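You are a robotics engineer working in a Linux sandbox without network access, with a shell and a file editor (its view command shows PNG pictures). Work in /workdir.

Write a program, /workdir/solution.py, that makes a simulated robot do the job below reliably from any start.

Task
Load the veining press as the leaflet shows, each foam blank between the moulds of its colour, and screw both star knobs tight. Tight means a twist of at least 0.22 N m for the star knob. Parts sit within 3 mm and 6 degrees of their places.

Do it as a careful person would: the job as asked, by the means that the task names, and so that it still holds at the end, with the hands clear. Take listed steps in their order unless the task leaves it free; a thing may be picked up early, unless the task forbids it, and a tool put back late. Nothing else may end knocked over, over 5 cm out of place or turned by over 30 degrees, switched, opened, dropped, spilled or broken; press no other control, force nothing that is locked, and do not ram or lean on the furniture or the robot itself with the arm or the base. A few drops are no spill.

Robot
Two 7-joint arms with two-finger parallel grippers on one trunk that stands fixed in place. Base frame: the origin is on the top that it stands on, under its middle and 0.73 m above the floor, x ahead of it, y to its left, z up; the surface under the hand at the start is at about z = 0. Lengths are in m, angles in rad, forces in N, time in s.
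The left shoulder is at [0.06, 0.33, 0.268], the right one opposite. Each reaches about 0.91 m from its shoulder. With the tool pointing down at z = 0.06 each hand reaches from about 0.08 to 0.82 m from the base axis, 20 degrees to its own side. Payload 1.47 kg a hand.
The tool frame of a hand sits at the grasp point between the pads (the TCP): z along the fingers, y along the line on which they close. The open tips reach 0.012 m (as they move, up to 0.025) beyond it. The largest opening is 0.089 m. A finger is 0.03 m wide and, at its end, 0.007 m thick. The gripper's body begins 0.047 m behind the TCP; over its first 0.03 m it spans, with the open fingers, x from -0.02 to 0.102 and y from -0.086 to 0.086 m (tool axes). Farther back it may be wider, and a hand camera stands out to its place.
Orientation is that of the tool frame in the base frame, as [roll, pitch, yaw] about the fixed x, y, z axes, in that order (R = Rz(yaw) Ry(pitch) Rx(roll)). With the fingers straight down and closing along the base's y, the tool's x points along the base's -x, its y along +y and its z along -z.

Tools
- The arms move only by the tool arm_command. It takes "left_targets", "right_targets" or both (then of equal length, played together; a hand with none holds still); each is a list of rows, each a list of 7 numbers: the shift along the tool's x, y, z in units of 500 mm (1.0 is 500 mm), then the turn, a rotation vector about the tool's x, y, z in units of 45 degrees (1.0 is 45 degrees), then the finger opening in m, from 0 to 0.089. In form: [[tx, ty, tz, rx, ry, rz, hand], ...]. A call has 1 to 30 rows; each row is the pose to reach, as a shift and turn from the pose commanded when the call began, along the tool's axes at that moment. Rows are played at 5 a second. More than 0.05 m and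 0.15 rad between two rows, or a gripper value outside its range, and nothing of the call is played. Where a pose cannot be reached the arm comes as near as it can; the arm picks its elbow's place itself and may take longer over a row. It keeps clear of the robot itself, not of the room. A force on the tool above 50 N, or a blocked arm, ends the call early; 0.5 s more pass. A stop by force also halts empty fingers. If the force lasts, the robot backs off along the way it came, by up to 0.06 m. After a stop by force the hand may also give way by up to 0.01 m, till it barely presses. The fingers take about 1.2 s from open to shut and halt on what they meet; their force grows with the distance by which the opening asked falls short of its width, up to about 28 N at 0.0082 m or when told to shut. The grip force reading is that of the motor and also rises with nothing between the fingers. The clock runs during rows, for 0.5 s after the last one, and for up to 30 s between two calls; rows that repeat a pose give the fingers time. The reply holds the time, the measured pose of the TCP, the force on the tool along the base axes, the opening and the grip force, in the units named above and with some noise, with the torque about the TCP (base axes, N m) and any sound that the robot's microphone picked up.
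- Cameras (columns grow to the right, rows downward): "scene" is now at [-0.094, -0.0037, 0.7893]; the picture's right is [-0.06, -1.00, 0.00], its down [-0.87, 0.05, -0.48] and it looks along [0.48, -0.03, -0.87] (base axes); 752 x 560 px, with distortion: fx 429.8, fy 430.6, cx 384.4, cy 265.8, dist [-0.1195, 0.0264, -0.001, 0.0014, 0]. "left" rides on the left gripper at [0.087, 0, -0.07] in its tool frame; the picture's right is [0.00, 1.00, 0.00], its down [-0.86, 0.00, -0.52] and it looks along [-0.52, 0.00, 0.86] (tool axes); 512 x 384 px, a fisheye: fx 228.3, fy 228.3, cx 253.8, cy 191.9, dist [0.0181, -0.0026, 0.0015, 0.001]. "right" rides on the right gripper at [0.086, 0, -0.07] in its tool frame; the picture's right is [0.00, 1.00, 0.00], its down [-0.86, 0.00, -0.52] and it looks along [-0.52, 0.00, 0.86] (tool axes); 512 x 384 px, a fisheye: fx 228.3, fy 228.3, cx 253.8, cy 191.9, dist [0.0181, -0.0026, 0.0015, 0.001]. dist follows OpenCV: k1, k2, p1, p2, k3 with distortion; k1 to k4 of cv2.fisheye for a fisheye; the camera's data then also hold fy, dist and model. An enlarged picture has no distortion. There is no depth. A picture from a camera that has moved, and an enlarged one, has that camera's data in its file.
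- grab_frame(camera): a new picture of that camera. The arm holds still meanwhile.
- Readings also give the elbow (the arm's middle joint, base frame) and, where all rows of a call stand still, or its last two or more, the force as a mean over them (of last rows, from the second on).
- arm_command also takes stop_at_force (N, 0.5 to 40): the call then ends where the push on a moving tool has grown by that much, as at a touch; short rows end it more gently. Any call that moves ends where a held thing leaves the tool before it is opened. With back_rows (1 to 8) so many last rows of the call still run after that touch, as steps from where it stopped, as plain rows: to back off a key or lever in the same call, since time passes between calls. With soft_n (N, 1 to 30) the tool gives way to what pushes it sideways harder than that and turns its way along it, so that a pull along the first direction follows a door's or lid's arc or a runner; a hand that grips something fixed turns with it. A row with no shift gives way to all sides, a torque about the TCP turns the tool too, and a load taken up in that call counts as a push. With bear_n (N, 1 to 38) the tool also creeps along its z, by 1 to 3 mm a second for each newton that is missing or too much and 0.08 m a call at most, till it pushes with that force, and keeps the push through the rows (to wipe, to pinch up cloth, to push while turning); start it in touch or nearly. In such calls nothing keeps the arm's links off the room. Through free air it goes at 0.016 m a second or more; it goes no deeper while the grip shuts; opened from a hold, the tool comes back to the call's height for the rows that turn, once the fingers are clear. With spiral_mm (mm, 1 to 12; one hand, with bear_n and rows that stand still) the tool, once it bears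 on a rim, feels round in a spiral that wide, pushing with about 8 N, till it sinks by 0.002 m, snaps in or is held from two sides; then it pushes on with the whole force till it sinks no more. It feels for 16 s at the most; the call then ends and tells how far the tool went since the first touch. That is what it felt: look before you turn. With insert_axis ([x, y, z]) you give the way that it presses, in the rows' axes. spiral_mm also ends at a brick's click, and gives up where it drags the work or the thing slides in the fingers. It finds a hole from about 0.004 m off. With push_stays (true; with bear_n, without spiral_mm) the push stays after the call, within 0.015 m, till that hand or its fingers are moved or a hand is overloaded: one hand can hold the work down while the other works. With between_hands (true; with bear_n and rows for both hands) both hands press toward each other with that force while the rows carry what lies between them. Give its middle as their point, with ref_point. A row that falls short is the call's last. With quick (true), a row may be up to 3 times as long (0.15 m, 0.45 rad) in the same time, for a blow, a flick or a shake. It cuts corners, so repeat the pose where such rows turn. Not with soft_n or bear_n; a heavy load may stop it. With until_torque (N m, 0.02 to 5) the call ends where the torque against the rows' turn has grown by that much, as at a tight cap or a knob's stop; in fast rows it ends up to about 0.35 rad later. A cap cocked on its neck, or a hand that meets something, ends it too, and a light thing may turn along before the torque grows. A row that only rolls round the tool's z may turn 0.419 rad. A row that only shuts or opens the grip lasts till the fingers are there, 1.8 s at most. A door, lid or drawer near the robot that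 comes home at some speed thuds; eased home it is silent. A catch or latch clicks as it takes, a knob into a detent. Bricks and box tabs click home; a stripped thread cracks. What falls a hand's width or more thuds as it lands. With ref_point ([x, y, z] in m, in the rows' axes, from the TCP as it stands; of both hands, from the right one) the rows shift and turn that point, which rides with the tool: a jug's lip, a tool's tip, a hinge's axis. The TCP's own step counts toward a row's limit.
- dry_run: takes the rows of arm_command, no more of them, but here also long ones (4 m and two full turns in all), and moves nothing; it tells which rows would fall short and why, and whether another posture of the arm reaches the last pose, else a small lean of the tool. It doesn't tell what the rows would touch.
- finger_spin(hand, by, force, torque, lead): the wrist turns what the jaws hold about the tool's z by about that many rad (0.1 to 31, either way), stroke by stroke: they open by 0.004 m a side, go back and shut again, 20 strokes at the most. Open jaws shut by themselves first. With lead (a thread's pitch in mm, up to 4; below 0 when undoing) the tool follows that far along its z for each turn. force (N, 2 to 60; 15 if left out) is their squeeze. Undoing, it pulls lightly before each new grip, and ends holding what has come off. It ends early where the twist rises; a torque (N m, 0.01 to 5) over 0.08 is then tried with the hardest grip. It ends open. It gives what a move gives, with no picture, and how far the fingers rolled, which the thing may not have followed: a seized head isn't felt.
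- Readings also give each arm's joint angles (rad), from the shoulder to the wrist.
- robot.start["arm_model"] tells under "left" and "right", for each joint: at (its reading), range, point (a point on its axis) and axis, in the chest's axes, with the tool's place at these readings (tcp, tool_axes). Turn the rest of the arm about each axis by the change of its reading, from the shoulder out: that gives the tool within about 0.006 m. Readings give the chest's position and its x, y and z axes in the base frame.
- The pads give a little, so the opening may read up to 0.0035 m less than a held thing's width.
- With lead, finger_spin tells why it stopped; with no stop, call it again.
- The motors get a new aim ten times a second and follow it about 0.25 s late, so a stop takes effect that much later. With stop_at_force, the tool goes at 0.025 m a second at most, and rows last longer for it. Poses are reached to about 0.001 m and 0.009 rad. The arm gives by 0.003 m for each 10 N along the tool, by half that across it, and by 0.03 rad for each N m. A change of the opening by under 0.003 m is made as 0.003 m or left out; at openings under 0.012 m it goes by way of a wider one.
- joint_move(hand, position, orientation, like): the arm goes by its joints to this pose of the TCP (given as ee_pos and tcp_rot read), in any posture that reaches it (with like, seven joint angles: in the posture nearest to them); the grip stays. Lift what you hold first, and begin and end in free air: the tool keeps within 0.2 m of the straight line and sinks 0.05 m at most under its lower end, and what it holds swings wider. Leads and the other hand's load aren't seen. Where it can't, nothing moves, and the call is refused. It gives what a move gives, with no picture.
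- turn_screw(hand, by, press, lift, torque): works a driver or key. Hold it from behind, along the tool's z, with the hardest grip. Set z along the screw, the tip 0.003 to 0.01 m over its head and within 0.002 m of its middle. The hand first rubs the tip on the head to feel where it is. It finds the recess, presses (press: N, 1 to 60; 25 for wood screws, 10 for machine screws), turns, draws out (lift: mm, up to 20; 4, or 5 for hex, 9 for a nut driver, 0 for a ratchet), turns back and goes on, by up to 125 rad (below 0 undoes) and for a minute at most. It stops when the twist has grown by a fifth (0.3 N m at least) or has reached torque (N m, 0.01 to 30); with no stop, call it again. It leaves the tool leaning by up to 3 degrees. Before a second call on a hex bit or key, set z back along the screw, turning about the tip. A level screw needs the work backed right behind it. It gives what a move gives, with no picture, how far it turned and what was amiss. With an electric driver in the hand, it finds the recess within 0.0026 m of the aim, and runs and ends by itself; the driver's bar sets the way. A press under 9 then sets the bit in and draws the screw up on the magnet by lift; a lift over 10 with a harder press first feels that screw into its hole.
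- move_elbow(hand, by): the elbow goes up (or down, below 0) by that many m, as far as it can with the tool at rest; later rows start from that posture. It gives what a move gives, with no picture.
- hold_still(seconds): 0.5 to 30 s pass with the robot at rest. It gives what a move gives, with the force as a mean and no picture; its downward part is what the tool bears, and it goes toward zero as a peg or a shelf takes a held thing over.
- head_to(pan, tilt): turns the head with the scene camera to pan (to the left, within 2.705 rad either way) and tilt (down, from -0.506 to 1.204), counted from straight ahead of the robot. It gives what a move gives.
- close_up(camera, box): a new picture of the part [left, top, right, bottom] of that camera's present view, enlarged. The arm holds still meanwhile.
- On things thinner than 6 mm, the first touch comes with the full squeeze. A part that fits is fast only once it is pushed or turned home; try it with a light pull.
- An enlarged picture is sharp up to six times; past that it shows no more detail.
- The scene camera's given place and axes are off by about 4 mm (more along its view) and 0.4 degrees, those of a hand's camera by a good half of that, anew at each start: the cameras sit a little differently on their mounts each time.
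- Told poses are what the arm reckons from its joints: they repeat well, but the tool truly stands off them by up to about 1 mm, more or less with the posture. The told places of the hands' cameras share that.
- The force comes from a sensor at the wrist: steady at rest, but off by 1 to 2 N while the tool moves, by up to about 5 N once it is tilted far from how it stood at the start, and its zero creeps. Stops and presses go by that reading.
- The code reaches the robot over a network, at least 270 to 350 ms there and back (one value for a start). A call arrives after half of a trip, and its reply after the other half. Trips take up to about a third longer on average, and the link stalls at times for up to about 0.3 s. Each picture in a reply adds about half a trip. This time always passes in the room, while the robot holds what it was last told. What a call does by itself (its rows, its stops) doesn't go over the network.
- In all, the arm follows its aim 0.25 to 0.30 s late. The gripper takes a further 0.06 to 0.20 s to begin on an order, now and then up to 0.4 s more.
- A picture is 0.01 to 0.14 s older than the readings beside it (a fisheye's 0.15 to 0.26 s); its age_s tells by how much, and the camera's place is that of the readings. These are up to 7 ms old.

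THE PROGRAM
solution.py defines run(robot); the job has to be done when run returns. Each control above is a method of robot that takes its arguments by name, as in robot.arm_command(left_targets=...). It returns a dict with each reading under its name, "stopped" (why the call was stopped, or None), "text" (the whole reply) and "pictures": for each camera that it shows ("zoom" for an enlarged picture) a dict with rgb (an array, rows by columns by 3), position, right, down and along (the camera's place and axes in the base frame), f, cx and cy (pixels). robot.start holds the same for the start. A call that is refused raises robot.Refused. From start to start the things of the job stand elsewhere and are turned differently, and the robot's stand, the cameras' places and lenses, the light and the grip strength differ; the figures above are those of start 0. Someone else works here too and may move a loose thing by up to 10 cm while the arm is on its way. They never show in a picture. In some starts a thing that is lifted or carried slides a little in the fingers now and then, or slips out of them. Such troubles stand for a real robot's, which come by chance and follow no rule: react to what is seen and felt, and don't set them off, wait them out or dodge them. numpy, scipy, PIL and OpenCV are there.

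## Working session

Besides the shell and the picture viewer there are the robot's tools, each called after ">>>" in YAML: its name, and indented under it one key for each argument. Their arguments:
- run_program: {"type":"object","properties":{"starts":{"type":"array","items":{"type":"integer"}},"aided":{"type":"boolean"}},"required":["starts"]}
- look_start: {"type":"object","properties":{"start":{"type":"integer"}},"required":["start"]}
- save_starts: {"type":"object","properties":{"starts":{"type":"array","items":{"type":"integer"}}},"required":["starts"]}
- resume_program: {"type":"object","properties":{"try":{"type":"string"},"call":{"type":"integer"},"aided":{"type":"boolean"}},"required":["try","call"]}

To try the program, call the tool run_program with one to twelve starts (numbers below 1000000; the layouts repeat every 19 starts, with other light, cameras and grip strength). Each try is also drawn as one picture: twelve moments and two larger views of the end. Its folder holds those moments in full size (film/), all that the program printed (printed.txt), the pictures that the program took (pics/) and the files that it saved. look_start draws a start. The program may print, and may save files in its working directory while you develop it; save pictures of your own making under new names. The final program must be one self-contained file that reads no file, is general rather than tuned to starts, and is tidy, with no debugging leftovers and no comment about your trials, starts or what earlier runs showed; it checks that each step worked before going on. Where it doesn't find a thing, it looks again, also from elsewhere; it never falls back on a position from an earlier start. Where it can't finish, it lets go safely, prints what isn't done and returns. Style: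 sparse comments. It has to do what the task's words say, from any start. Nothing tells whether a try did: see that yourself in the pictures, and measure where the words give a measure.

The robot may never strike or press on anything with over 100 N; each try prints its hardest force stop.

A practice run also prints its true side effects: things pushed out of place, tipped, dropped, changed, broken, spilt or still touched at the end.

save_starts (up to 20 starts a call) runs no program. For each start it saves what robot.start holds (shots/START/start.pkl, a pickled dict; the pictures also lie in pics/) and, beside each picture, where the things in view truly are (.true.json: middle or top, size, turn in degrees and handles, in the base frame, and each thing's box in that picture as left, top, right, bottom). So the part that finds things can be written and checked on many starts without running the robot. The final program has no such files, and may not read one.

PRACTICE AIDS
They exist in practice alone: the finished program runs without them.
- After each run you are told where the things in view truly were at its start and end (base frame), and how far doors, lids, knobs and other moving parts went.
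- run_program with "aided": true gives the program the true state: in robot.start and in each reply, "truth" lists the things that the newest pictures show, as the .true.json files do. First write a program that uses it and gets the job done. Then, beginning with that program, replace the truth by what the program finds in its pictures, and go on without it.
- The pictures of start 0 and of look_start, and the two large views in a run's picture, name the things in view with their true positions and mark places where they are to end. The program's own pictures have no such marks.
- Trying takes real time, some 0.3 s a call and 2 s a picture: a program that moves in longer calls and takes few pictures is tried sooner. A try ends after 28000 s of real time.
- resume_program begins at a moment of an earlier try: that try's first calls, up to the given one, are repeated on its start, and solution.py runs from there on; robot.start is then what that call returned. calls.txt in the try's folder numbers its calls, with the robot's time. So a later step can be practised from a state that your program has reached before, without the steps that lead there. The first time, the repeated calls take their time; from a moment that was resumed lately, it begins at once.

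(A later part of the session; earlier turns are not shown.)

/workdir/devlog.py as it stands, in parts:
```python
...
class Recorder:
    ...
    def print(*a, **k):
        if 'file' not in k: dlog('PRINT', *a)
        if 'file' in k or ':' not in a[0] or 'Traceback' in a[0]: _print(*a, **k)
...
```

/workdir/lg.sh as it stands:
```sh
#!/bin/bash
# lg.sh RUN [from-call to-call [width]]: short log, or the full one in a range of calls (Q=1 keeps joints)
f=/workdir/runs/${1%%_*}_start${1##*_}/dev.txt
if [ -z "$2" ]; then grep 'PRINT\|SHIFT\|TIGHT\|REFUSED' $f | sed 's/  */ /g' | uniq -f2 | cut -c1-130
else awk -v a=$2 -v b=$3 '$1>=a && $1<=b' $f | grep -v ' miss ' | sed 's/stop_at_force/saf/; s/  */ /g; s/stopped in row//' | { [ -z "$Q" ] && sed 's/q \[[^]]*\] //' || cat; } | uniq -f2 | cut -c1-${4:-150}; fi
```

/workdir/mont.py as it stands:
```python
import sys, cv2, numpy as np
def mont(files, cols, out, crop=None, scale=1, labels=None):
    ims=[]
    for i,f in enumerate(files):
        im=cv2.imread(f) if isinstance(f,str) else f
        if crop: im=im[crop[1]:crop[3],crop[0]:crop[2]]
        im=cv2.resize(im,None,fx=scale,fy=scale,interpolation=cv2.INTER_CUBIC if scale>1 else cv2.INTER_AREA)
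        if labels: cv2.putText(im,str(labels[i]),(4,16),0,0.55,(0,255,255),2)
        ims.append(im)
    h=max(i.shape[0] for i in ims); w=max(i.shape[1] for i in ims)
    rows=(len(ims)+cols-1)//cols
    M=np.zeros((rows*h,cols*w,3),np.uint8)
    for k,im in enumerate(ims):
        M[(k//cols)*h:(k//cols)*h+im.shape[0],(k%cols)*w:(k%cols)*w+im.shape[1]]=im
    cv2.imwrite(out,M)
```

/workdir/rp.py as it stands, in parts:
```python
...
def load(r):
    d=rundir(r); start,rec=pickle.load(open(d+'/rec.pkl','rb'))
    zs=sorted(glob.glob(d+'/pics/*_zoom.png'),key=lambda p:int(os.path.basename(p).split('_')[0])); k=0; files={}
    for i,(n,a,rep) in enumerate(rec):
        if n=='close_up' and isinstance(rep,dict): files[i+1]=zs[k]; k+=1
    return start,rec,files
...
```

>>> run_program:
  starts: [0,2,4,5,6,8,11,12,14,15,16,17]

```text
start 0: the program ran to its end; ended at 846 s after 426 calls; force stops 0; side effects: none; picture: runs/013_start0/film.png
truly, at the start (base frame, m): lower leaf mould middle [0.301, 0.334, 0.015], turned 72.0 degrees; leaf blank middle [0.289, 0.19, 0.017], turned -90.0 degrees; upper leaf mould middle [0.284, 0.252, 0.016], turned -69.0 degrees; stop sleeve middle [0.231, 0.102, 0.022], turned -166.0 degrees; thick washer middle [0.289, -0.255, 0.017], turned -90.0 degrees; lower petal mould middle [0.389, 0.355, 0.015], turned -90.0 degrees; petal blank middle [0.389, 0.19, 0.017], turned -90.0 degrees; upper petal mould middle [0.389, 0.27, 0.016], turned -90.0 degrees; stop sleeve middle [0.196, 0.034, 0.016], turned 8.0 degrees; thick washer middle [0.389, -0.255, 0.017], turned -90.0 degrees; press bar middle [0.482, -0.086, 0.021], turned -91.0 degrees; star knob middle [0.272, -0.322, 0.016], turned 60.0 degrees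; star knob middle [0.381, -0.332, 0.016], turned 61.0 degrees; press project board middle [0.374, 0.0, 0.009], turned -90.0 degrees; press base middle [0.334, 0.0, 0.046], turned -90.0 degrees; press leaflet middle [0.644, -0.055, 0.133], turned -90.0 degrees
truly, at the end (base frame, m): lower leaf mould middle [0.331, 0.036, 0.027], turned -91.0 degrees; leaf blank middle [0.33, 0.036, 0.03], turned -91.0 degrees; upper leaf mould middle [0.331, 0.036, 0.04], turned -91.0 degrees; stop sleeve middle [0.33, 0.094, 0.034], turned -112.0 degrees; thick washer middle [0.332, -0.097, 0.065], turned 97.0 degrees; lower petal mould middle [0.332, -0.039, 0.027], turned -89.0 degrees; petal blank middle [0.332, -0.04, 0.03], turned -89.0 degrees; upper petal mould middle [0.332, -0.04, 0.04], turned -89.0 degrees; stop sleeve middle [0.332, -0.097, 0.034], turned -147.0 degrees; thick washer middle [0.33, 0.094, 0.065], turned -60.0 degrees; press bar middle [0.332, -0.001, 0.056], turned 91.0 degrees; star knob middle [0.333, -0.096, 0.077], turned 66.0 degrees; star knob middle [0.33, 0.094, 0.077], turned -174.0 degrees
The press is loaded and both knobs are tight.
calls 426 time 845.5 cpu 53

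start 2: the program ran to its end; ended at 925 s after 463 calls; force stops 0; side effects: none; picture: runs/013_start2/film.png
truly, at the start (base frame, m): lower leaf mould middle [0.246, 0.319, 0.015], turned -104.0 degrees; leaf blank middle [0.239, 0.14, 0.017], turned -90.0 degrees; upper leaf mould middle [0.239, 0.22, 0.016], turned -90.0 degrees; stop sleeve middle [0.211, -0.467, 0.016], turned 100.0 degrees; thick washer middle [0.239, -0.305, 0.017], turned -90.0 degrees; lower petal mould middle [0.349, 0.314, 0.015], turned -132.0 degrees; petal blank middle [0.339, 0.14, 0.017], turned -90.0 degrees; upper petal mould middle [0.339, 0.22, 0.016], turned -90.0 degrees; stop sleeve middle [0.185, -0.341, 0.022], turned -150.0 degrees; thick washer middle [0.339, -0.305, 0.017], turned -90.0 degrees; press bar middle [0.413, -0.229, 0.017], turned -104.0 degrees; star knob middle [0.239, -0.39, 0.016], turned -90.0 degrees; star knob middle [0.332, -0.397, 0.016], turned 170.0 degrees; press leaflet middle [0.592, -0.089, 0.133], turned -90.0 degrees; press project board middle [0.324, -0.05, 0.009], turned -90.0 degrees; press base middle [0.284, -0.05, 0.046], turned -90.0 degrees
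truly, at the end (base frame, m): lower leaf mould middle [0.286, -0.015, 0.027], turned -91.0 degrees; leaf blank middle [0.286, -0.014, 0.03], turned -90.0 degrees; upper leaf mould middle [0.286, -0.014, 0.04], turned -91.0 degrees; stop sleeve middle [0.286, 0.044, 0.034], turned -174.0 degrees; thick washer middle [0.284, -0.146, 0.065], turned -38.0 degrees; lower petal mould middle [0.285, -0.088, 0.027], turned -90.0 degrees; petal blank middle [0.285, -0.089, 0.03], turned -89.0 degrees; upper petal mould middle [0.284, -0.089, 0.04], turned -90.0 degrees; stop sleeve middle [0.284, -0.147, 0.034], turned -179.0 degrees; thick washer middle [0.286, 0.044, 0.065], turned 115.0 degrees; press bar middle [0.285, -0.05, 0.056], turned -91.0 degrees; star knob middle [0.285, -0.146, 0.077], turned -55.0 degrees; star knob middle [0.286, 0.044, 0.077], turned -179.0 degrees
The press is loaded and both knobs are tight.
calls 463 time 924.7 cpu 77

start 4: the program ran to its end; ended at 875 s after 435 calls; force stops 0; side effects: none; picture: runs/013_start4/film.png
truly, at the start (base frame, m): lower leaf mould middle [0.224, 0.458, 0.015], turned 149.0 degrees; leaf blank middle [0.239, 0.29, 0.017], turned -90.0 degrees; upper leaf mould middle [0.239, 0.37, 0.016], turned -90.0 degrees; stop sleeve middle [0.368, 0.013, 0.022], turned 103.0 degrees; thick washer middle [0.239, -0.155, 0.017], turned -90.0 degrees; lower petal mould middle [0.339, 0.455, 0.015], turned -90.0 degrees; petal blank middle [0.339, 0.29, 0.017], turned -90.0 degrees; upper petal mould middle [0.353, 0.37, 0.016], turned 130.0 degrees; stop sleeve middle [0.208, -0.196, 0.022], turned -169.0 degrees; thick washer middle [0.339, -0.155, 0.017], turned -90.0 degrees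; press bar middle [0.429, 0.1, 0.022], turned -90.0 degrees; star knob middle [0.239, -0.24, 0.016], turned -90.0 degrees; star knob middle [0.356, -0.241, 0.016], turned -19.0 degrees; press leaflet middle [0.589, 0.1, 0.133], turned -90.0 degrees; press project board middle [0.324, 0.1, 0.009], turned -90.0 degrees; press base middle [0.284, 0.1, 0.046], turned -90.0 degrees
truly, at the end (base frame, m): lower leaf mould middle [0.285, 0.139, 0.027], turned -90.0 degrees; leaf blank middle [0.285, 0.139, 0.03], turned -91.0 degrees; upper leaf mould middle [0.284, 0.139, 0.041], turned -90.0 degrees; stop sleeve middle [0.285, 0.198, 0.034], turned -76.0 degrees; thick washer middle [0.284, 0.007, 0.065], turned 173.0 degrees; lower petal mould middle [0.284, 0.065, 0.027], turned -90.0 degrees; petal blank middle [0.286, 0.064, 0.03], turned -90.0 degrees; upper petal mould middle [0.284, 0.064, 0.04], turned -90.0 degrees; stop sleeve middle [0.284, 0.006, 0.034], turned -21.0 degrees; thick washer middle [0.284, 0.197, 0.065], turned 6.0 degrees; press bar middle [0.284, 0.102, 0.056], turned 90.0 degrees; star knob middle [0.284, 0.007, 0.077], turned 124.0 degrees; star knob middle [0.285, 0.197, 0.077], turned 65.0 degrees
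The press is loaded and both knobs are tight.
calls 435 time 874.9 cpu 61

start 5: the program ran to its end; ended at 913 s after 462 calls; force stops 0; side effects: none; picture: runs/013_start5/film.png
truly, at the start (base frame, m): lower leaf mould middle [0.239, 0.405, 0.015], turned -90.0 degrees; leaf blank middle [0.239, 0.24, 0.017], turned -90.0 degrees; upper leaf mould middle [0.239, 0.32, 0.016], turned -90.0 degrees; stop sleeve middle [0.389, -0.262, 0.022], turned -160.0 degrees; thick washer middle [0.239, -0.205, 0.017], turned -90.0 degrees; lower petal mould middle [0.339, 0.405, 0.015], turned -90.0 degrees; petal blank middle [0.339, 0.24, 0.017], turned -90.0 degrees; upper petal mould middle [0.355, 0.322, 0.016], turned 134.0 degrees; stop sleeve middle [0.197, -0.037, 0.022], turned -162.0 degrees; thick washer middle [0.339, -0.205, 0.017], turned -90.0 degrees; press bar middle [0.418, 0.013, 0.022], turned 81.0 degrees; star knob middle [0.239, -0.29, 0.016], turned -90.0 degrees; star knob middle [0.339, -0.29, 0.016], turned -90.0 degrees; press leaflet middle [0.596, 0.033, 0.133], turned -89.0 degrees; press project board middle [0.324, 0.05, 0.009], turned -90.0 degrees; press base middle [0.284, 0.05, 0.046], turned -90.0 degrees
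truly, at the end (base frame, m): lower leaf mould middle [0.28, 0.079, 0.027], turned -91.0 degrees; leaf blank middle [0.279, 0.08, 0.03], turned -91.0 degrees; upper leaf mould middle [0.28, 0.08, 0.04], turned -91.0 degrees; stop sleeve middle [0.281, 0.137, 0.034], turned -47.0 degrees; thick washer middle [0.276, -0.053, 0.065], turned 96.0 degrees; lower petal mould middle [0.278, 0.006, 0.027], turned -91.0 degrees; petal blank middle [0.279, 0.005, 0.03], turned -91.0 degrees; upper petal mould middle [0.279, 0.006, 0.041], turned -91.0 degrees; stop sleeve middle [0.277, -0.054, 0.034], turned -141.0 degrees; thick washer middle [0.28, 0.137, 0.065], turned -63.0 degrees; press bar middle [0.278, 0.043, 0.056], turned 89.0 degrees; star knob middle [0.277, -0.053, 0.077], turned -174.0 degrees; star knob middle [0.28, 0.137, 0.077], turned 5.0 degrees
The press is loaded and both knobs are tight.
calls 462 time 913.0 cpu 71

start 6: the program ran to its end; ended at 836 s after 444 calls; force stops 0; side effects: none; picture: runs/013_start6/film.png
truly, at the start (base frame, m): lower leaf mould middle [0.289, 0.455, 0.015], turned -90.0 degrees; leaf blank middle [0.289, 0.29, 0.017], turned -90.0 degrees; upper leaf mould middle [0.294, 0.379, 0.016], turned -23.0 degrees; stop sleeve middle [0.353, -0.13, 0.022], turned 79.0 degrees; thick washer middle [0.289, -0.155, 0.017], turned -90.0 degrees; lower petal mould middle [0.408, 0.447, 0.015], turned 17.0 degrees; petal blank middle [0.389, 0.29, 0.017], turned -90.0 degrees; upper petal mould middle [0.389, 0.37, 0.016], turned -90.0 degrees; stop sleeve middle [0.23, 0.206, 0.022], turned -150.0 degrees; thick washer middle [0.389, -0.155, 0.017], turned -90.0 degrees; press bar middle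 [0.223, 0.009, 0.012], turned -84.0 degrees; star knob middle [0.289, -0.24, 0.016], turned -90.0 degrees; star knob middle [0.389, -0.24, 0.016], turned -90.0 degrees; press base middle [0.334, 0.1, 0.046], turned -90.0 degrees; press project board middle [0.374, 0.1, 0.009], turned -90.0 degrees; press leaflet middle [0.639, 0.1, 0.133], turned -90.0 degrees
truly, at the end (base frame, m): lower leaf mould middle [0.333, 0.137, 0.027], turned -90.0 degrees; leaf blank middle [0.333, 0.137, 0.03], turned -89.0 degrees; upper leaf mould middle [0.332, 0.137, 0.041], turned -90.0 degrees; stop sleeve middle [0.333, 0.194, 0.034], turned -92.0 degrees; thick washer middle [0.332, 0.005, 0.065], turned -31.0 degrees; lower petal mould middle [0.332, 0.063, 0.027], turned -90.0 degrees; petal blank middle [0.333, 0.063, 0.03], turned -90.0 degrees; upper petal mould middle [0.332, 0.063, 0.04], turned -90.0 degrees; stop sleeve middle [0.333, 0.005, 0.034], turned 130.0 degrees; thick washer middle [0.333, 0.195, 0.065], turned -90.0 degrees; press bar middle [0.332, 0.099, 0.056], turned -90.0 degrees; star knob middle [0.333, 0.005, 0.077], turned -117.0 degrees; star knob middle [0.333, 0.195, 0.077], turned -112.0 degrees
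The press is loaded and both knobs are tight.
calls 444 time 835.6 cpu 56

start 8: the program ran to its end; ended at 1068 s after 542 calls; force stops 0; side effects: none; picture: runs/013_start8/film.png
truly, at the start (base frame, m): lower leaf mould middle [0.239, 0.455, 0.015], turned -90.0 degrees; leaf blank middle [0.239, 0.29, 0.017], turned -90.0 degrees; upper leaf mould middle [0.239, 0.37, 0.016], turned -90.0 degrees; stop sleeve middle [0.202, 0.067, 0.022], turned 48.0 degrees; thick washer middle [0.239, -0.155, 0.017], turned -90.0 degrees; lower petal mould middle [0.339, 0.455, 0.015], turned -90.0 degrees; petal blank middle [0.341, 0.287, 0.017], turned -93.0 degrees; upper petal mould middle [0.339, 0.37, 0.016], turned -90.0 degrees; stop sleeve middle [0.459, -0.182, 0.022], turned -84.0 degrees; thick washer middle [0.339, -0.155, 0.017], turned -90.0 degrees; press bar middle [0.383, 0.209, 0.023], turned -84.0 degrees; star knob middle [0.239, -0.257, 0.016], turned -139.0 degrees; star knob middle [0.339, -0.24, 0.016], turned -90.0 degrees; press leaflet middle [0.6, 0.104, 0.133], turned -91.0 degrees; press project board middle [0.324, 0.1, 0.009], turned -90.0 degrees; press base middle [0.284, 0.1, 0.046], turned -90.0 degrees
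truly, at the end (base frame, m): lower leaf mould middle [0.287, 0.136, 0.027], turned -91.0 degrees; leaf blank middle [0.287, 0.136, 0.03], turned -91.0 degrees; upper leaf mould middle [0.286, 0.136, 0.04], turned -90.0 degrees; stop sleeve middle [0.285, 0.004, 0.034], turned 167.0 degrees; thick washer middle [0.285, 0.004, 0.065], turned -128.0 degrees; lower petal mould middle [0.286, 0.063, 0.027], turned -91.0 degrees; petal blank middle [0.287, 0.062, 0.03], turned -91.0 degrees; upper petal mould middle [0.286, 0.063, 0.04], turned -91.0 degrees; stop sleeve middle [0.286, 0.195, 0.034], turned 130.0 degrees; thick washer middle [0.286, 0.194, 0.065], turned 111.0 degrees; press bar middle [0.286, 0.1, 0.056], turned 90.0 degrees; star knob middle [0.285, 0.005, 0.077], turned 122.0 degrees; star knob middle [0.287, 0.195, 0.077], turned 63.0 degrees
The press is loaded and both knobs are tight.
calls 542 time 1067.6 cpu 66

start 11: the program ran to its end; ended at 905 s after 451 calls; force stops 0; side effects: none; picture: runs/013_start11/film.png
truly, at the start (base frame, m): lower leaf mould middle [0.289, 0.355, 0.015], turned -90.0 degrees; leaf blank middle [0.289, 0.19, 0.017], turned -90.0 degrees; upper leaf mould middle [0.289, 0.27, 0.016], turned -90.0 degrees; stop sleeve middle [0.342, -0.33, 0.022], turned 4.0 degrees; thick washer middle [0.289, -0.255, 0.017], turned -90.0 degrees; lower petal mould middle [0.385, 0.345, 0.015], turned 27.0 degrees; petal blank middle [0.389, 0.19, 0.017], turned -90.0 degrees; upper petal mould middle [0.389, 0.27, 0.016], turned -90.0 degrees; stop sleeve middle [0.363, 0.139, 0.022], turned 0.0 degrees; thick washer middle [0.389, -0.255, 0.017], turned -90.0 degrees; press bar middle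 [0.452, -0.094, 0.021], turned 82.0 degrees; star knob middle [0.288, -0.329, 0.016], turned -27.0 degrees; star knob middle [0.389, -0.34, 0.016], turned -90.0 degrees; press leaflet middle [0.642, -0.001, 0.133], turned -90.0 degrees; press project board middle [0.374, 0.0, 0.009], turned -90.0 degrees; press base middle [0.334, 0.0, 0.046], turned -90.0 degrees
truly, at the end (base frame, m): lower leaf mould middle [0.334, 0.038, 0.027], turned -91.0 degrees; leaf blank middle [0.334, 0.039, 0.03], turned -91.0 degrees; upper leaf mould middle [0.335, 0.039, 0.04], turned -90.0 degrees; stop sleeve middle [0.335, 0.096, 0.034], turned 111.0 degrees; thick washer middle [0.333, -0.094, 0.065], turned -156.0 degrees; lower petal mould middle [0.334, -0.036, 0.027], turned -91.0 degrees; petal blank middle [0.334, -0.035, 0.03], turned -90.0 degrees; upper petal mould middle [0.333, -0.037, 0.04], turned -91.0 degrees; stop sleeve middle [0.333, -0.093, 0.034], turned -98.0 degrees; thick washer middle [0.335, 0.096, 0.065], turned 179.0 degrees; press bar middle [0.334, 0.001, 0.056], turned -91.0 degrees; star knob middle [0.333, -0.094, 0.077], turned -119.0 degrees; star knob middle [0.335, 0.096, 0.077], turned -56.0 degrees
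The press is loaded and both knobs are tight.
calls 451 time 904.9 cpu 63

start 12: the program ran to its end; ended at 949 s after 463 calls; force stops 0; side effects: none; picture: runs/013_start12/film.png
truly, at the start (base frame, m): lower leaf mould middle [0.225, 0.407, 0.015], turned 110.0 degrees; leaf blank middle [0.239, 0.24, 0.017], turned -90.0 degrees; upper leaf mould middle [0.239, 0.32, 0.016], turned -90.0 degrees; stop sleeve middle [0.236, -0.367, 0.016], turned -73.0 degrees; thick washer middle [0.239, -0.205, 0.017], turned -90.0 degrees; lower petal mould middle [0.339, 0.405, 0.015], turned -90.0 degrees; petal blank middle [0.339, 0.24, 0.017], turned -90.0 degrees; upper petal mould middle [0.339, 0.32, 0.016], turned -90.0 degrees; stop sleeve middle [0.189, -0.193, 0.022], turned 98.0 degrees; thick washer middle [0.339, -0.205, 0.017], turned -90.0 degrees; press bar middle [0.426, 0.366, 0.012], turned -92.0 degrees; star knob middle [0.224, -0.295, 0.016], turned 154.0 degrees; star knob middle [0.348, -0.278, 0.016], turned -139.0 degrees; press leaflet middle [0.589, 0.05, 0.133], turned -90.0 degrees; press base middle [0.284, 0.05, 0.046], turned -90.0 degrees; press project board middle [0.324, 0.05, 0.009], turned -90.0 degrees
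truly, at the end (base frame, m): lower leaf mould middle [0.282, 0.09, 0.027], turned -90.0 degrees; leaf blank middle [0.282, 0.09, 0.03], turned -90.0 degrees; upper leaf mould middle [0.282, 0.091, 0.04], turned -91.0 degrees; stop sleeve middle [0.281, -0.043, 0.034], turned -61.0 degrees; thick washer middle [0.281, -0.042, 0.065], turned -113.0 degrees; lower petal mould middle [0.282, 0.016, 0.027], turned -90.0 degrees; petal blank middle [0.283, 0.018, 0.03], turned -90.0 degrees; upper petal mould middle [0.283, 0.017, 0.041], turned -90.0 degrees; stop sleeve middle [0.281, 0.148, 0.034], turned 15.0 degrees; thick washer middle [0.282, 0.148, 0.065], turned 111.0 degrees; press bar middle [0.282, 0.053, 0.056], turned 90.0 degrees; star knob middle [0.282, -0.042, 0.077], turned -174.0 degrees; star knob middle [0.282, 0.148, 0.077], turned 114.0 degrees
The press is loaded and both knobs are tight.
calls 463 time 948.8 cpu 72

start 14: the program ran to its end; ended at 1008 s after 520 calls; force stops 0; side effects: none; picture: runs/013_start14/film.png
truly, at the start (base frame, m): lower leaf mould middle [0.289, 0.405, 0.015], turned -90.0 degrees; leaf blank middle [0.289, 0.24, 0.017], turned -90.0 degrees; upper leaf mould middle [0.289, 0.32, 0.016], turned -90.0 degrees; stop sleeve middle [0.362, -0.161, 0.022], turned 145.0 degrees; thick washer middle [0.289, -0.205, 0.017], turned -90.0 degrees; lower petal mould middle [0.389, 0.405, 0.015], turned -90.0 degrees; petal blank middle [0.389, 0.24, 0.017], turned -90.0 degrees; upper petal mould middle [0.389, 0.32, 0.016], turned -90.0 degrees; stop sleeve middle [0.509, -0.207, 0.022], turned -109.0 degrees; thick washer middle [0.389, -0.205, 0.017], turned -90.0 degrees; press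 bar middle [0.448, 0.039, 0.021], turned 85.0 degrees; star knob middle [0.289, -0.29, 0.016], turned -90.0 degrees; star knob middle [0.389, -0.29, 0.016], turned -90.0 degrees; press base middle [0.334, 0.05, 0.046], turned -90.0 degrees; press project board middle [0.374, 0.05, 0.009], turned -90.0 degrees; press leaflet middle [0.646, 0.033, 0.133], turned -89.0 degrees
truly, at the end (base frame, m): lower leaf mould middle [0.336, 0.086, 0.027], turned -90.0 degrees; leaf blank middle [0.336, 0.085, 0.03], turned -90.0 degrees; upper leaf mould middle [0.335, 0.087, 0.04], turned -90.0 degrees; stop sleeve middle [0.336, 0.144, 0.034], turned 141.0 degrees; thick washer middle [0.334, -0.047, 0.065], turned -173.0 degrees; lower petal mould middle [0.335, 0.012, 0.027], turned -90.0 degrees; petal blank middle [0.336, 0.012, 0.03], turned -91.0 degrees; upper petal mould middle [0.336, 0.011, 0.04], turned -90.0 degrees; stop sleeve middle [0.335, -0.046, 0.034], turned -161.0 degrees; thick washer middle [0.335, 0.144, 0.065], turned -39.0 degrees; press bar middle [0.335, 0.048, 0.056], turned -90.0 degrees; star knob middle [0.335, -0.046, 0.077], turned -116.0 degrees; star knob middle [0.336, 0.144, 0.077], turned -118.0 degrees
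The press is loaded and both knobs are tight.
calls 520 time 1007.9 cpu 62

start 15: the program ran to its end; ended at 480 s after 250 calls; force stops 0; side effects: none; picture: runs/013_start15/film.png
truly, at the start (base frame, m): lower leaf mould middle [0.289, 0.405, 0.015], turned -90.0 degrees; leaf blank middle [0.289, 0.24, 0.017], turned -90.0 degrees; upper leaf mould middle [0.289, 0.32, 0.016], turned -90.0 degrees; stop sleeve middle [0.196, -0.232, 0.008], turned -89.0 degrees; thick washer middle [0.289, -0.205, 0.017], turned -90.0 degrees; lower petal mould middle [0.375, 0.406, 0.015], turned -172.0 degrees; petal blank middle [0.389, 0.24, 0.017], turned -90.0 degrees; upper petal mould middle [0.389, 0.32, 0.016], turned -90.0 degrees; stop sleeve middle [0.236, -0.132, 0.022], turned -137.0 degrees; thick washer middle [0.389, -0.205, 0.017], turned -90.0 degrees; press bar middle [0.486, -0.061, 0.02], turned 86.0 degrees; star knob middle [0.3, -0.265, 0.016], turned -112.0 degrees; star knob middle [0.39, -0.281, 0.016], turned -130.0 degrees; press base middle [0.334, 0.05, 0.046], turned -90.0 degrees; press leaflet middle [0.647, 0.014, 0.133], turned -89.0 degrees; press project board middle [0.374, 0.05, 0.009], turned -90.0 degrees
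truly, at the end (base frame, m): lower leaf mould middle [0.334, 0.088, 0.027], turned -90.0 degrees; leaf blank middle [0.335, 0.088, 0.03], turned -90.0 degrees; upper leaf mould middle [0.335, 0.089, 0.041], turned -90.0 degrees; stop sleeve middle [0.196, -0.232, 0.008], turned -89.0 degrees; thick washer middle [0.289, -0.205, 0.017], turned -90.0 degrees; lower petal mould middle [0.335, 0.013, 0.027], turned -90.0 degrees; petal blank middle [0.335, 0.014, 0.03], turned -91.0 degrees; upper petal mould middle [0.336, 0.013, 0.041], turned -89.0 degrees; stop sleeve middle [0.334, 0.145, 0.034], turned -103.0 degrees; thick washer middle [0.389, -0.205, 0.017], turned -90.0 degrees; press bar middle [0.486, -0.061, 0.02], turned 86.0 degrees; star knob middle [0.3, -0.265, 0.016], turned -112.0 degrees; star knob middle [0.39, -0.281, 0.016], turned -130.0 degrees
Gave up placing the sleeve
calls 250 time 480.2 cpu 113

start 16: the program ran to its end; ended at 867 s after 443 calls; force stops 0; side effects: none; picture: runs/013_start16/film.png
truly, at the start (base frame, m): lower leaf mould middle [0.289, 0.355, 0.015], turned -90.0 degrees; leaf blank middle [0.289, 0.19, 0.017], turned -90.0 degrees; upper leaf mould middle [0.289, 0.27, 0.016], turned -90.0 degrees; stop sleeve middle [0.426, -0.008, 0.022], turned -17.0 degrees; thick washer middle [0.289, -0.255, 0.017], turned -90.0 degrees; lower petal mould middle [0.389, 0.355, 0.015], turned -90.0 degrees; petal blank middle [0.389, 0.19, 0.017], turned -90.0 degrees; upper petal mould middle [0.413, 0.263, 0.016], turned -50.0 degrees; stop sleeve middle [0.424, -0.206, 0.022], turned 141.0 degrees; thick washer middle [0.389, -0.255, 0.017], turned -90.0 degrees; press bar middle [0.479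, 0.0, 0.022], turned -90.0 degrees; star knob middle [0.289, -0.34, 0.016], turned -90.0 degrees; star knob middle [0.389, -0.34, 0.016], turned -90.0 degrees; press base middle [0.334, 0.0, 0.046], turned -90.0 degrees; press project board middle [0.374, 0.0, 0.009], turned -90.0 degrees; press leaflet middle [0.639, 0.0, 0.133], turned -90.0 degrees
truly, at the end (base frame, m): lower leaf mould middle [0.335, 0.035, 0.027], turned -90.0 degrees; leaf blank middle [0.334, 0.034, 0.03], turned -91.0 degrees; upper leaf mould middle [0.334, 0.035, 0.04], turned -90.0 degrees; stop sleeve middle [0.334, -0.096, 0.034], turned 156.0 degrees; thick washer middle [0.333, -0.096, 0.065], turned -174.0 degrees; lower petal mould middle [0.334, -0.039, 0.027], turned -90.0 degrees; petal blank middle [0.334, -0.04, 0.03], turned -90.0 degrees; upper petal mould middle [0.334, -0.04, 0.04], turned -90.0 degrees; stop sleeve middle [0.334, 0.093, 0.034], turned -122.0 degrees; thick washer middle [0.334, 0.094, 0.065], turned -37.0 degrees; press bar middle [0.334, -0.002, 0.056], turned 90.0 degrees; star knob middle [0.334, -0.097, 0.077], turned -169.0 degrees; star knob middle [0.334, 0.093, 0.077], turned -61.0 degrees
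The press is loaded and both knobs are tight.
calls 443 time 866.8 cpu 62

start 17: the program ran to its end; ended at 363 s after 171 calls; force stops 0; side effects: none; picture: runs/013_start17/film.png
truly, at the start (base frame, m): lower leaf mould middle [0.289, 0.305, 0.015], turned -90.0 degrees; leaf blank middle [0.289, 0.14, 0.017], turned -90.0 degrees; upper leaf mould middle [0.289, 0.22, 0.016], turned -90.0 degrees; stop sleeve middle [0.262, -0.092, 0.022], turned -177.0 degrees; thick washer middle [0.289, -0.305, 0.017], turned -90.0 degrees; lower petal mould middle [0.399, 0.303, 0.015], turned -109.0 degrees; petal blank middle [0.389, 0.14, 0.017], turned -90.0 degrees; upper petal mould middle [0.389, 0.22, 0.016], turned -90.0 degrees; stop sleeve middle [0.469, -0.207, 0.022], turned -32.0 degrees; thick washer middle [0.389, -0.305, 0.017], turned -90.0 degrees; press bar middle [0.479, -0.05, 0.022], turned -90.0 degrees; star knob middle [0.297, -0.407, 0.016], turned -91.0 degrees; star knob middle [0.389, -0.39, 0.016], turned -90.0 degrees; press base middle [0.334, -0.05, 0.046], turned -90.0 degrees; press project board middle [0.374, -0.05, 0.009], turned -90.0 degrees; press leaflet middle [0.639, -0.05, 0.133], turned -90.0 degrees
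truly, at the end (base frame, m): lower leaf mould middle [0.335, -0.012, 0.027], turned -90.0 degrees; leaf blank middle [0.327, 0.095, 0.007], turned -98.0 degrees; upper leaf mould middle [0.289, 0.22, 0.016], turned -90.0 degrees; stop sleeve middle [0.262, -0.092, 0.022], turned -177.0 degrees; thick washer middle [0.289, -0.305, 0.017], turned -90.0 degrees; lower petal mould middle [0.333, -0.087, 0.027], turned -90.0 degrees; petal blank middle [0.388, 0.126, 0.014], turned -66.0 degrees; upper petal mould middle [0.389, 0.22, 0.016], turned -90.0 degrees; stop sleeve middle [0.469, -0.207, 0.022], turned -32.0 degrees; thick washer middle [0.389, -0.305, 0.017], turned -90.0 degrees; press bar middle [0.479, -0.05, 0.022], turned -90.0 degrees; star knob middle [0.297, -0.407, 0.016], turned -91.0 degrees; star knob middle [0.389, -0.39, 0.016], turned -90.0 degrees
Gave up placing the leaf blank
calls 171 time 362.8 cpu 56
```

```bash
cd /workdir && for s in 0 2 4 5 6 8 11 12 14 15 16 17; do echo "== $s"; ./lg.sh 013_$s | grep -v 'TIGHT True\|press is loaded' | head -14; done
```

```text
== 0
== 2
 206 369.9 PRINT placing the sleeve: the fingers missed the sleeve
 213 383.7 PRINT placing the sleeve: the sleeve is not where it was
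== 4
== 5
 48 115.9 PRINT placing the lower leaf mould: the fingers missed the lower leaf mould
 52 119.7 PRINT placing the lower leaf mould: the lower leaf mould is not where it was
== 6
 112 204.2 PRINT placing the petal blank: the petal blank slipped out
== 8
 117 226.4 SHIFT petal blank False
 133 260.3 SHIFT bar True
 297 552.2 PRINT placing the washer: the right arm fell short
 441 859.6 TIGHT False 0.02 [-0.06 0.05 0.03]
 484 948.1 TIGHT False 0.02 [0.01 0.01 0.02]
== 11
 38 94.5 PRINT placing the lower leaf mould: the fingers met something over the lower leaf mould
 42 98.4 PRINT placing the lower leaf mould: the lower leaf mould is not where it was
== 12
 238 439.7 PRINT placing the bar: the bar slipped out
== 14
 62 128.1 PRINT placing the lower petal mould: the lower petal mould slipped out
 327 572.1 PRINT placing the knob: the knob slipped out
 464 877.3 TIGHT False 0.02 [0.02 0.02 0.04]
== 15
 62 129.5 PRINT placing the lower petal mould: the fingers missed the lower petal mould
 66 133.0 PRINT placing the lower petal mould: the lower petal mould is not where it was
 202 350.9 SHIFT sleeve False
 202 350.9 PRINT placing the sleeve: the sleeve cannot be taken
 213 381.9 PRINT placing the sleeve: the sleeve is not where it was
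 222 404.1 PRINT placing the sleeve: the sleeve cannot be taken as planned
 222 404.1 SHIFT sleeve False
 222 404.1 PRINT placing the sleeve: the sleeve cannot be taken
 234 431.9 PRINT placing the sleeve: the sleeve is not where it was
 240 442.8 SHIFT sleeve False
 240 442.8 PRINT placing the sleeve: the sleeve cannot be taken
 249 475.2 PRINT placing the sleeve: the sleeve is not where it was
 249 475.2 PRINT Gave up placing the sleeve
 250 480.2 PRINT Not done: placing the sleeve, placing the bar, placing the washer, placing the washer, placing the knob, placing 
== 16
 57 118.3 PRINT placing the lower petal mould: the fingers met something over the lower petal mould
 61 121.6 PRINT placing the lower petal mould: the lower petal mould is not where it was
 74 146.8 PRINT placing the lower petal mould: the lower petal mould slipped out
== 17
 84 167.3 PRINT placing the leaf blank: the leaf blank slipped out
 86 168.6 SHIFT leaf blank False
 94 185.2 PRINT placing the leaf blank: the fingers missed the petal blank
 95 187.3 SHIFT leaf blank False
 102 200.9 PRINT placing the leaf blank: the fingers missed the petal blank
 103 202.9 SHIFT leaf blank False
 112 221.4 PRINT placing the leaf blank: the fingers missed the petal blank
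 113 223.5 SHIFT leaf blank False
 121 243.4 PRINT placing the leaf blank: the fingers missed the petal blank
 122 245.5 SHIFT leaf blank False
 130 266.1 PRINT placing the leaf blank: the fingers missed the petal blank
 131 268.2 SHIFT leaf blank False
 138 281.7 PRINT placing the leaf blank: the fingers missed the petal blank
 139 283.8 SHIFT leaf blank False
```

```bash
cd /workdir && grep ' base \[\|MARK' runs/013_start5/dev.txt | sed 's/  */ /g' | awk '{ if ($3=="base") printf "%s:(%s %s) ", $1, $4, $5; else printf "\n%s %s %s %s %s: ", $1,$4,$5,$6,$7 }' | tr -d '[' | cut -c1-200
```

```text
39 base 284.01 49.2 6.: 
39 fill lower leaf mould: 
48 regroup   : 
49 fill lower leaf mould: 
52 regroup   : 
52 fill lower leaf mould: 63:(284.2 48.36) 68:(284.21 48.56) 74:(284.28 48.62) 81:(284.2 48.75) 88:(278.28 41.31) 
88 fill lower petal mould: 100:(278.41 42.07) 105:(278.61 42.2) 111:(278.68 41.94) 
111 fill leaf blank : 124:(277.36 43.51) 129:(277.4 43.53) 135:(277.41 43.44) 
135 fill petal blank : 148:(278. 42.18) 153:(277.98 42.02) 159:(277.92 42.08) 
159 fill upper leaf mould: 173:(277.73 43.62) 178:(277.28 43.5) 184:(277.6 43.41) 
184 fill upper petal mould: 197:(278.77 42.17) 202:(279.26 42.26) 208:(278.75 42.11) 
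208 fill sleeve  : 221:(277.68 43.04) 228:(277.48 42.33) 
228 fill sleeve  : 240:(277.49 43.77) 246:(277.53 43.65) 253:(277.45 43.95) 
253 fill bar  : 264:(277.43 43.74) 270:(277.51 43.54) 
270 fill washer  : 282:(277.45 43.05) 288:(277.28 42.96) 295:(277.49 43.22) 
295 fill washer  : 309:(279.09 42.79) 316:(278.65 42.48) 
316 fill knob  : 329:(277.36 43.17) 335:(277.51 42.93) 342:(276.98 43.34) 
342 fill knob  : 356:(278.29 42.57) 363:(278.08 42.69) 
363 screw knob  : 367:(278.09 41.46) 406:(278.09 40.82) 
406 screw knob  : 409:(279.85 40.99) 448:(278.69 40.97) 
448 screw knob  : 451:(278.23 39.84) 461:(278.25 40.37) 
461 regroup   : 
```

```bash
cd /workdir && ./lg.sh 013_5 52 88 140 | cut -c1-140
```

```text
 52 119.7 scrutinize lower leaf mould 0.0 False
 52 119.7 gather (['lower leaf mould'],) missing []
 52 119.7 inspect lower leaf mould False [239.2 403.68 6.03] r[-0. 0. -2.05]
 52 119.7 PRINT placing the lower leaf mould: the lower leaf mould is not where it was
 52 119.7 MARK regroup 
 52 119.7 MARK fill lower leaf mould
 53 125.7 . joint l [206.3 388. 136.1] F [-0.7, 0.8, 0.0] Mz 0.05 w 0.0723 0.1 
 54 125.7 gather missing []
 55 125.7 inspect lower leaf mould True [206.55 376.66 6.07] r[-0. 0. -0.83]
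 56 128.4 . arm_c l 1 [206.8 386.9 120.6] F [-0.4, 0.6, 0.2] Mz 0.04 w 0.0723 0.0 
 57 133.2 . arm_c l 8 {'saf': 5} [206.1 387. 39. ] F [-0.6, 0.7, 0.1] Mz 0.05 w 0.0723 0.0 
 58 134.8 . arm_c l 1 [206.2 387.2 39.1] F [-0.3, 0.6, 0.3] Mz 0.05 w 0.0579 27.5 
 59 137.1 . arm_c l 7 [206.3 387.1 143.9] F [-0.6, 0.6, -0.6] Mz 0.04 w 0.0579 27.8 
 59 137.1 picked lower leaf mould left cost 8.19 lean 0.52 open 0.072 hold [ 7.34 0.51 33.89] r[-1925.5 -1933.75 520.21]
 60 139.8 . joint l [283.7 96.9 144. ] F [-0.6, 0.8, -0.6] Mz 0.05 w 0.0579 28.0 
 61 139.8 hold 0.97 [ -8.18 1.18 -33. ] r[ 412.71 404.65 1527.18]
 63 139.8 base [284.2 48.36 5.94] r[ 0. 0. -2.93]
 64 142.5 . arm_c l 1 [282.8 94.3 144.1] F [-0.6, 0.5, -0.3] Mz 0.05 w 0.0579 28.1 
 65 146.2 . arm_c l 4 {'saf': 6} [283.7 94.3 74. ] F [-0.6, 0.6, -0.3] Mz 0.04 w 0.0579 27.8 
 66 146.2 hold 0.9 [ -7.96 0.55 -33.73] r[ 412.04 405.16 1527.01]
 68 146.2 base [284.21 48.56 6.04] r[ 0. 0. -1.73]
 69 149.1 . arm_c l 1 [284.4 95.7 73.5] F [-0.5, 0.5, -0.6] Mz 0.04 w 0.0579 28.0 
 70 151.5 . arm_c l 10 {'saf': 4} [284.2 95.3 58.2] F [-1.5, 0.2, 1.1] Mz 0.08 w 0.0579 27.8  6 (left hand): the force on the tool changed b
 71 152.8 . arm_c l 2 [284. 95.1 78.5] F [-0.7, 0.8, -0.6] Mz 0.05 w 0.0579 27.6 
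 72 152.8 hold 0.89 [ -8.15 1. -33.61] r[ 410.75 404.89 1528.1 ]
 74 152.8 base [284.28 48.62 6.04] r[ 0. 0. -2.57]
 75 155.8 . arm_c l 1 [283.5 95.1 78.4] F [-0.8, 0.7, -0.7] Mz 0.06 w 0.0579 28.5 
 76 158.3 . arm_c l 10 {'saf': 4} [283.5 95.8 58.4] F [-1.4, 0.2, 1.1] Mz 0.08 w 0.0579 28.3  6 (left hand): the force on the tool changed b
 77 162.9 . arm_c l 3 {'bear_n': 8, 'spiral_mm': 3} [284.3 89.8 54. ] F [-0.8, 0.3, 0.5] Mz 0.08 w 0.0579 28.0  3 (left hand): it sank and b
 78 164.2 . arm_c l 2 [284.4 90.4 78.1] F [-0.8, 0.6, -0.7] Mz 0.07 w 0.0579 27.6 
 79 164.2 hold 0.91 [ -6.95 0.92 -33.54] r[ 372.12 365.76 1533.97]
 81 164.2 base [284.2 48.75 6.17] r[ 0. 0. -2.74]
 82 167.2 . arm_c l 1 [284.1 94.5 78.4] F [-0.6, 0.5, -0.5] Mz 0.05 w 0.0579 27.7 
 83 170.2 . arm_c l 10 {'saf': 4} [283.8 94.8 54.3] F [-1.0, -0.1, -0.7] Mz 0.07 w 0.0579 28.1  8 (left hand): the force on the tool changed
 84 184.9 . arm_c l 3 {'bear_n': 8, 'spiral_mm': 3} [279. 87.2 50.7] F [-4.3, -3.3, 1.3] Mz 0.21 w 0.0579 27.9  3 (left hand): it sank and b
 85 186.5 . arm_c l 1 [279.1 87.2 50.6] F [-0.7, 0.3, 0.2] Mz 0.05 w 0.0653 0.1 
 86 188.6 . arm_c l 6 [280.3 89.3 136.8] F [-0.3, 0.4, -0.2] Mz 0.03 w 0.0653 0.0 
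 88 188.6 base [278.28 41.31 5.8 ] r[ 0. 0. -14.43]
 88 188.6 SEAT lower leaf mould [ 0.67 0.82 -0.15] r[-2.56 -0.38 0.48]
 88 188.6 MARK fill lower petal mould
```

```bash
cd /workdir && cat rp.py | head -40; cat tv.py | head -30; cat t4.py; python rp.py 013_5 72-81; Q=1 ./lg.sh 013_5 70 70 260;  python - <<'E'
import pickle
st,rec=pickle.load(open('runs/013_start5/rec.pkl','rb'))
for c in (70,77,83,84):
    print(rec[c-1][2]['text'][:600].replace('\n',' '));print(rec[c-1][2]['left_moment'],rec[c-1][2]['left_tcp_rot'])
E
```

```text
"""offline helpers: load a try's record and pictures"""
from tv import *
import pickle,os
def rundir(r): a,b=r.split('_'); return f'/workdir/runs/{a}_start{b}'
def load(r):
    d=rundir(r); start,rec=pickle.load(open(d+'/rec.pkl','rb'))
    zs=sorted(glob.glob(d+'/pics/*_zoom.png'),key=lambda p:int(os.path.basename(p).split('_')[0])); k=0; files={}
    for i,(n,a,rep) in enumerate(rec):
        if n=='close_up' and isinstance(rep,dict): files[i+1]=zs[k]; k+=1
    return start,rec,files
class Refused(Exception): pass
class End(BaseException): pass
class Replay:
    Refused=Refused
    def __init__(s,r,upto=10**9):
        s.start,s.rec,s.files=load(r); s.n=0; s.upto=upto
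    def __getattr__(s,name):
        def f(**k):
            if s.n>=min(len(s.rec),s.upto): raise End
            n,a,rep=s.rec[s.n]; s.n+=1
            if n!=name: print('DIVERGED at',s.n,n,name); raise End
            if isinstance(rep,str): raise Refused(rep)
            if n=='close_up': rep['pictures']['zoom']['rgb']=cv2.imread(s.files[s.n])[:,:,::-1].copy()
            return rep
        return f
def pics(r,calls,cols=3,size=420,out='/tmp/o.png'):
    _,_,files=load(r); ims=[]
    for c in calls:
        if c in files:
            im=cv2.imread(files[c]); im=cv2.resize(im,(size,size*im.shape[0]//im.shape[1]),interpolation=cv2.INTER_AREA); im=cv2.copyMakeBorder(im,0,size-im.shape[0],0,0,0)
            cv2.putText(im,str(c),(4,18),0,0.6,(0,255,255),2); ims.append(im)
    tile(ims,cols,out)
def tile(ims,cols=3,out='/tmp/o.png'):
    ims=ims+[np.zeros_like(ims[0])]*(-len(ims)%cols)
    cv2.imwrite(out,np.vstack([np.hstack(ims[i:i+cols]) for i in range(0,len(ims),cols)]))
def state(r,call):
    R=Replay(r); job=Job(R); st=pickle.load(open(rundir(r)+'/states.pkl','rb'))[call]
    for n,a,rep in R.rec[:call]:
        if isinstance(rep,dict): job.rig.state.update(rep)
    src=open('/workdir/devlog.py').read(); ns=dict(globals()); exec(src[src.index('def restore'):src.index('def marked')],ns)
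import glob,json,time,sys
exec(''.join(open(f).read() for f in sorted(glob.glob('/workdir/src/[a-z]_*.py'))))
from dev import loadpic
from mont import mont
np.set_printoptions(precision=2,suppress=True,linewidth=200)
def draw(shot,things,s=1,im=None,others=()):
    if im is None: im=cv2.resize(np.clip(shot.rgb[:,:,::-1]*1.3,0,255).astype(np.uint8),None,fx=s,fy=s,interpolation=cv2.INTER_CUBIC)
    for t in things:
        P,_,w=facing(shot,t.shape,t.T); P=carry(t.T,P); ok=shot.clear(P,shot.blockers+list(others))
        for u,k in zip((shot.project(P)+0.5)*s-0.5,ok):
            if abs(u).max()<5000: cv2.circle(im,tuple(np.round(u*16).astype(int)),12,(0,255,255) if k else (0,0,255),-1,cv2.LINE_AA,4)
    return im
def desc(T): return f'{T[:3,3]*1000} yaw {np.degrees(yaw_of(T)):.1f} up {np.round(T[:3,2]*1000)}'
def drawfit(shot,shape,T,s=2,others=(),im=None):
    if im is None: im=cv2.resize(np.clip(shot.rgb[:,:,::-1]*1.4,0,255).astype(np.uint8),None,fx=s,fy=s,interpolation=cv2.INTER_CUBIC)
    t=Trace(shot,shape,T,0.7*MM,others)
    if len(t.points)<1: return im
    tol=max(1.0,0.45*MM/t.pixel); g,st=t.match(T,tol)
    for u,gg,ss in zip((t.uv+0.5)*s-0.5,g,st):
        c=(0,0,255) if (ss==0 or abs(gg)>tol) else ((0,255,0) if abs(gg)<tol/2.5 else (0,255,255))
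        cv2.circle(im,tuple(np.round(u*16).astype(int)),20,c,-1,cv2.LINE_AA,4)
    return im
from tv import *
import pickle
class Ref(Exception): pass
class Fake:
    Refused=Ref
    def __init__(s,i): s.start=pickle.load(open(f'shots/{i}/start.pkl','rb'))
    def joint_move(s,hand,position,like,orientation):
        return {hand+'_ee_pos':position,hand+'_tcp_rot':orientation,hand+'_joint angles':like,'stopped':None}
def truth(rig,i):
    for t in json.load(open(f'shots/{i}/pics/000_scene.true.json'))['things']:
        n={'stop sleeve':'sleeve','thick washer':'washer','press bar':'bar','star knob':'knob','press base':'base','press project board':'board'}.get(t['name'],t['name'])
        if n not in SHAPES: continue
        th=Thing(SHAPES[n],pose((*t['centre'][:2],t['centre'][2]-t['size'][2]/2 if n!='board' else 0),turn(2,math.radians(t['yaw']+90))))
        if n=='base': rig.base=th
        elif n=='board': rig.board=th
        else: rig.loose.append(th)
if __name__=='__main__':
  for i in map(int,sys.argv[1:]):
    job=Job(Fake(i)); rig=job.rig; t0=time.time(); out=[]
    for a in rig.arms.values(): rig.park(a)
    truth(rig,i)
    for a in rig.arms.values(): rig.park(a)
    for step in [job.seats]:
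        for seat in step:
            goals=variants(seat.shape,rig.base.T@job.seat_pose(seat))
            goals=[shifted(G,(.01 if 'blank' in seat.name else .002)*UP) for G in goals]
            ps=[p for p in [job.plan(t,goals,rig.arms.values(),.55) for t in rig.loose if t.shape is seat.shape] if p]
            rig.seated[seat]=Thing(seat.shape,seat.T)
            if not ps:
                out.append(seat.name+' NONE'); continue
            p=min(ps,key=lambda p:p.cost); rig.loose.remove(p.thing)
            out.append(f'{p.arm.name[0]}{p.cost:.1f}'+'*'*(lean(p.thing.T@p.grasp.T)>.1))
    print(i,' '.join(out),round(time.time()-t0))
 70 151.5 . arm_c l 10 {'saf': 4} [284.2 95.3 58.2] q [ 0.61 -0.19 0.14 2.88 1.39 0.4 1.03] F [-1.5, 0.2, 1.1] Mz 0.08 w 0.0579 27.8  6 (left hand): the force on the tool changed by as much as was asked; the commanded pose now li
time_s: 151.5 left_ee_pos: [0.2842, 0.0953, 0.0582] left_tcp_rot: [3.14, 0.52, 1.578] left_wrist_force: [-1.5, 0.2, 1.1] left_moment: [0.0, -0.1, 0.08] left_gripper_width: 0.0579 left_finger_force: 27.8 left_joint angles: [0.609, -0.194, 0.138, 2.88, 1.388, 0.401, 1.031] left_elbow: [0.0511, 0.3271, 0.5661] right_ee_pos: [0.37, -0.3724, 0.3001] right_tcp_rot: [-3.141, 0.002, -0.302] right_wrist_force: [0.1, 0.3, 0.1] right_moment: [-0.05, 0.02, 0.0] right_gripper_width: 0.089 right_finger_force: 0.0 right_joint angles: [-0.106, -0.571, -0.024, 2.353, -0.012, 1.36, 0.18] right_elbow: [-0.053, -
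[0.0, -0.1, 0.08] [3.14, 0.52, 1.578]
time_s: 162.9 left_ee_pos: [0.2843, 0.0898, 0.054] left_tcp_rot: [-3.133, 0.548, 1.566] left_wrist_force: [-0.8, 0.3, 0.5] left_mean force: [-2.95, 3.33, 5.61] left_moment: [-0.11, -0.12, 0.08] left_gripper_width: 0.0579 left_finger_force: 28.0 left_joint angles: [0.607, -0.155, 0.127, 2.857, 1.447, 0.428, 0.948] left_elbow: [0.0611, 0.321, 0.566] right_ee_pos: [0.37, -0.3724, 0.3001] right_tcp_rot: [-3.141, 0.002, -0.302] right_wrist_force: [0.1, 0.3, 0.2] right_mean force: [0.0, 0.33, 0.12] right_moment: [-0.05, 0.02, 0.0] right_gripper_width: 0.089 right_finger_force: 0.1 right_joint angles
[-0.11, -0.12, 0.08] [-3.133, 0.548, 1.566]
time_s: 170.2 left_ee_pos: [0.2838, 0.0948, 0.0543] left_tcp_rot: [-3.138, 0.469, 1.576] left_wrist_force: [-1.0, -0.1, -0.7] left_moment: [-0.07, -0.11, 0.07] left_gripper_width: 0.0579 left_finger_force: 28.1 left_joint angles: [0.604, -0.175, 0.173, 2.871, 1.311, 0.372, 1.124] left_elbow: [0.0552, 0.3232, 0.566] right_ee_pos: [0.37, -0.3724, 0.3001] right_tcp_rot: [-3.141, 0.002, -0.303] right_wrist_force: [0.0, 0.2, 0.2] right_moment: [-0.04, 0.0, 0.0] right_gripper_width: 0.089 right_finger_force: 0.1 right_joint angles: [-0.106, -0.571, -0.024, 2.353, -0.012, 1.36, 0.18] right_elbow: [-0
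[-0.07, -0.11, 0.07] [-3.138, 0.469, 1.576]
time_s: 184.9 left_ee_pos: [0.279, 0.0872, 0.0507] left_tcp_rot: [3.133, 0.448, 1.55] left_wrist_force: [-4.3, -3.3, 1.3] left_mean force: [-0.61, 4.43, 6.1] left_moment: [0.1, -0.24, 0.21] left_gripper_width: 0.0579 left_finger_force: 27.9 left_joint angles: [0.62, -0.152, 0.209, 2.861, 1.325, 0.337, 1.133] left_elbow: [0.0589, 0.3171, 0.5651] right_ee_pos: [0.37, -0.3725, 0.3001] right_tcp_rot: [-3.141, 0.002, -0.303] right_wrist_force: [0.1, 0.3, 0.0] right_mean force: [0.03, 0.29, 0.07] right_moment: [-0.05, 0.01, 0.0] right_gripper_width: 0.089 right_finger_force: 0.0 right_joint angles: 
[0.1, -0.24, 0.21] [3.133, 0.448, 1.55]
```

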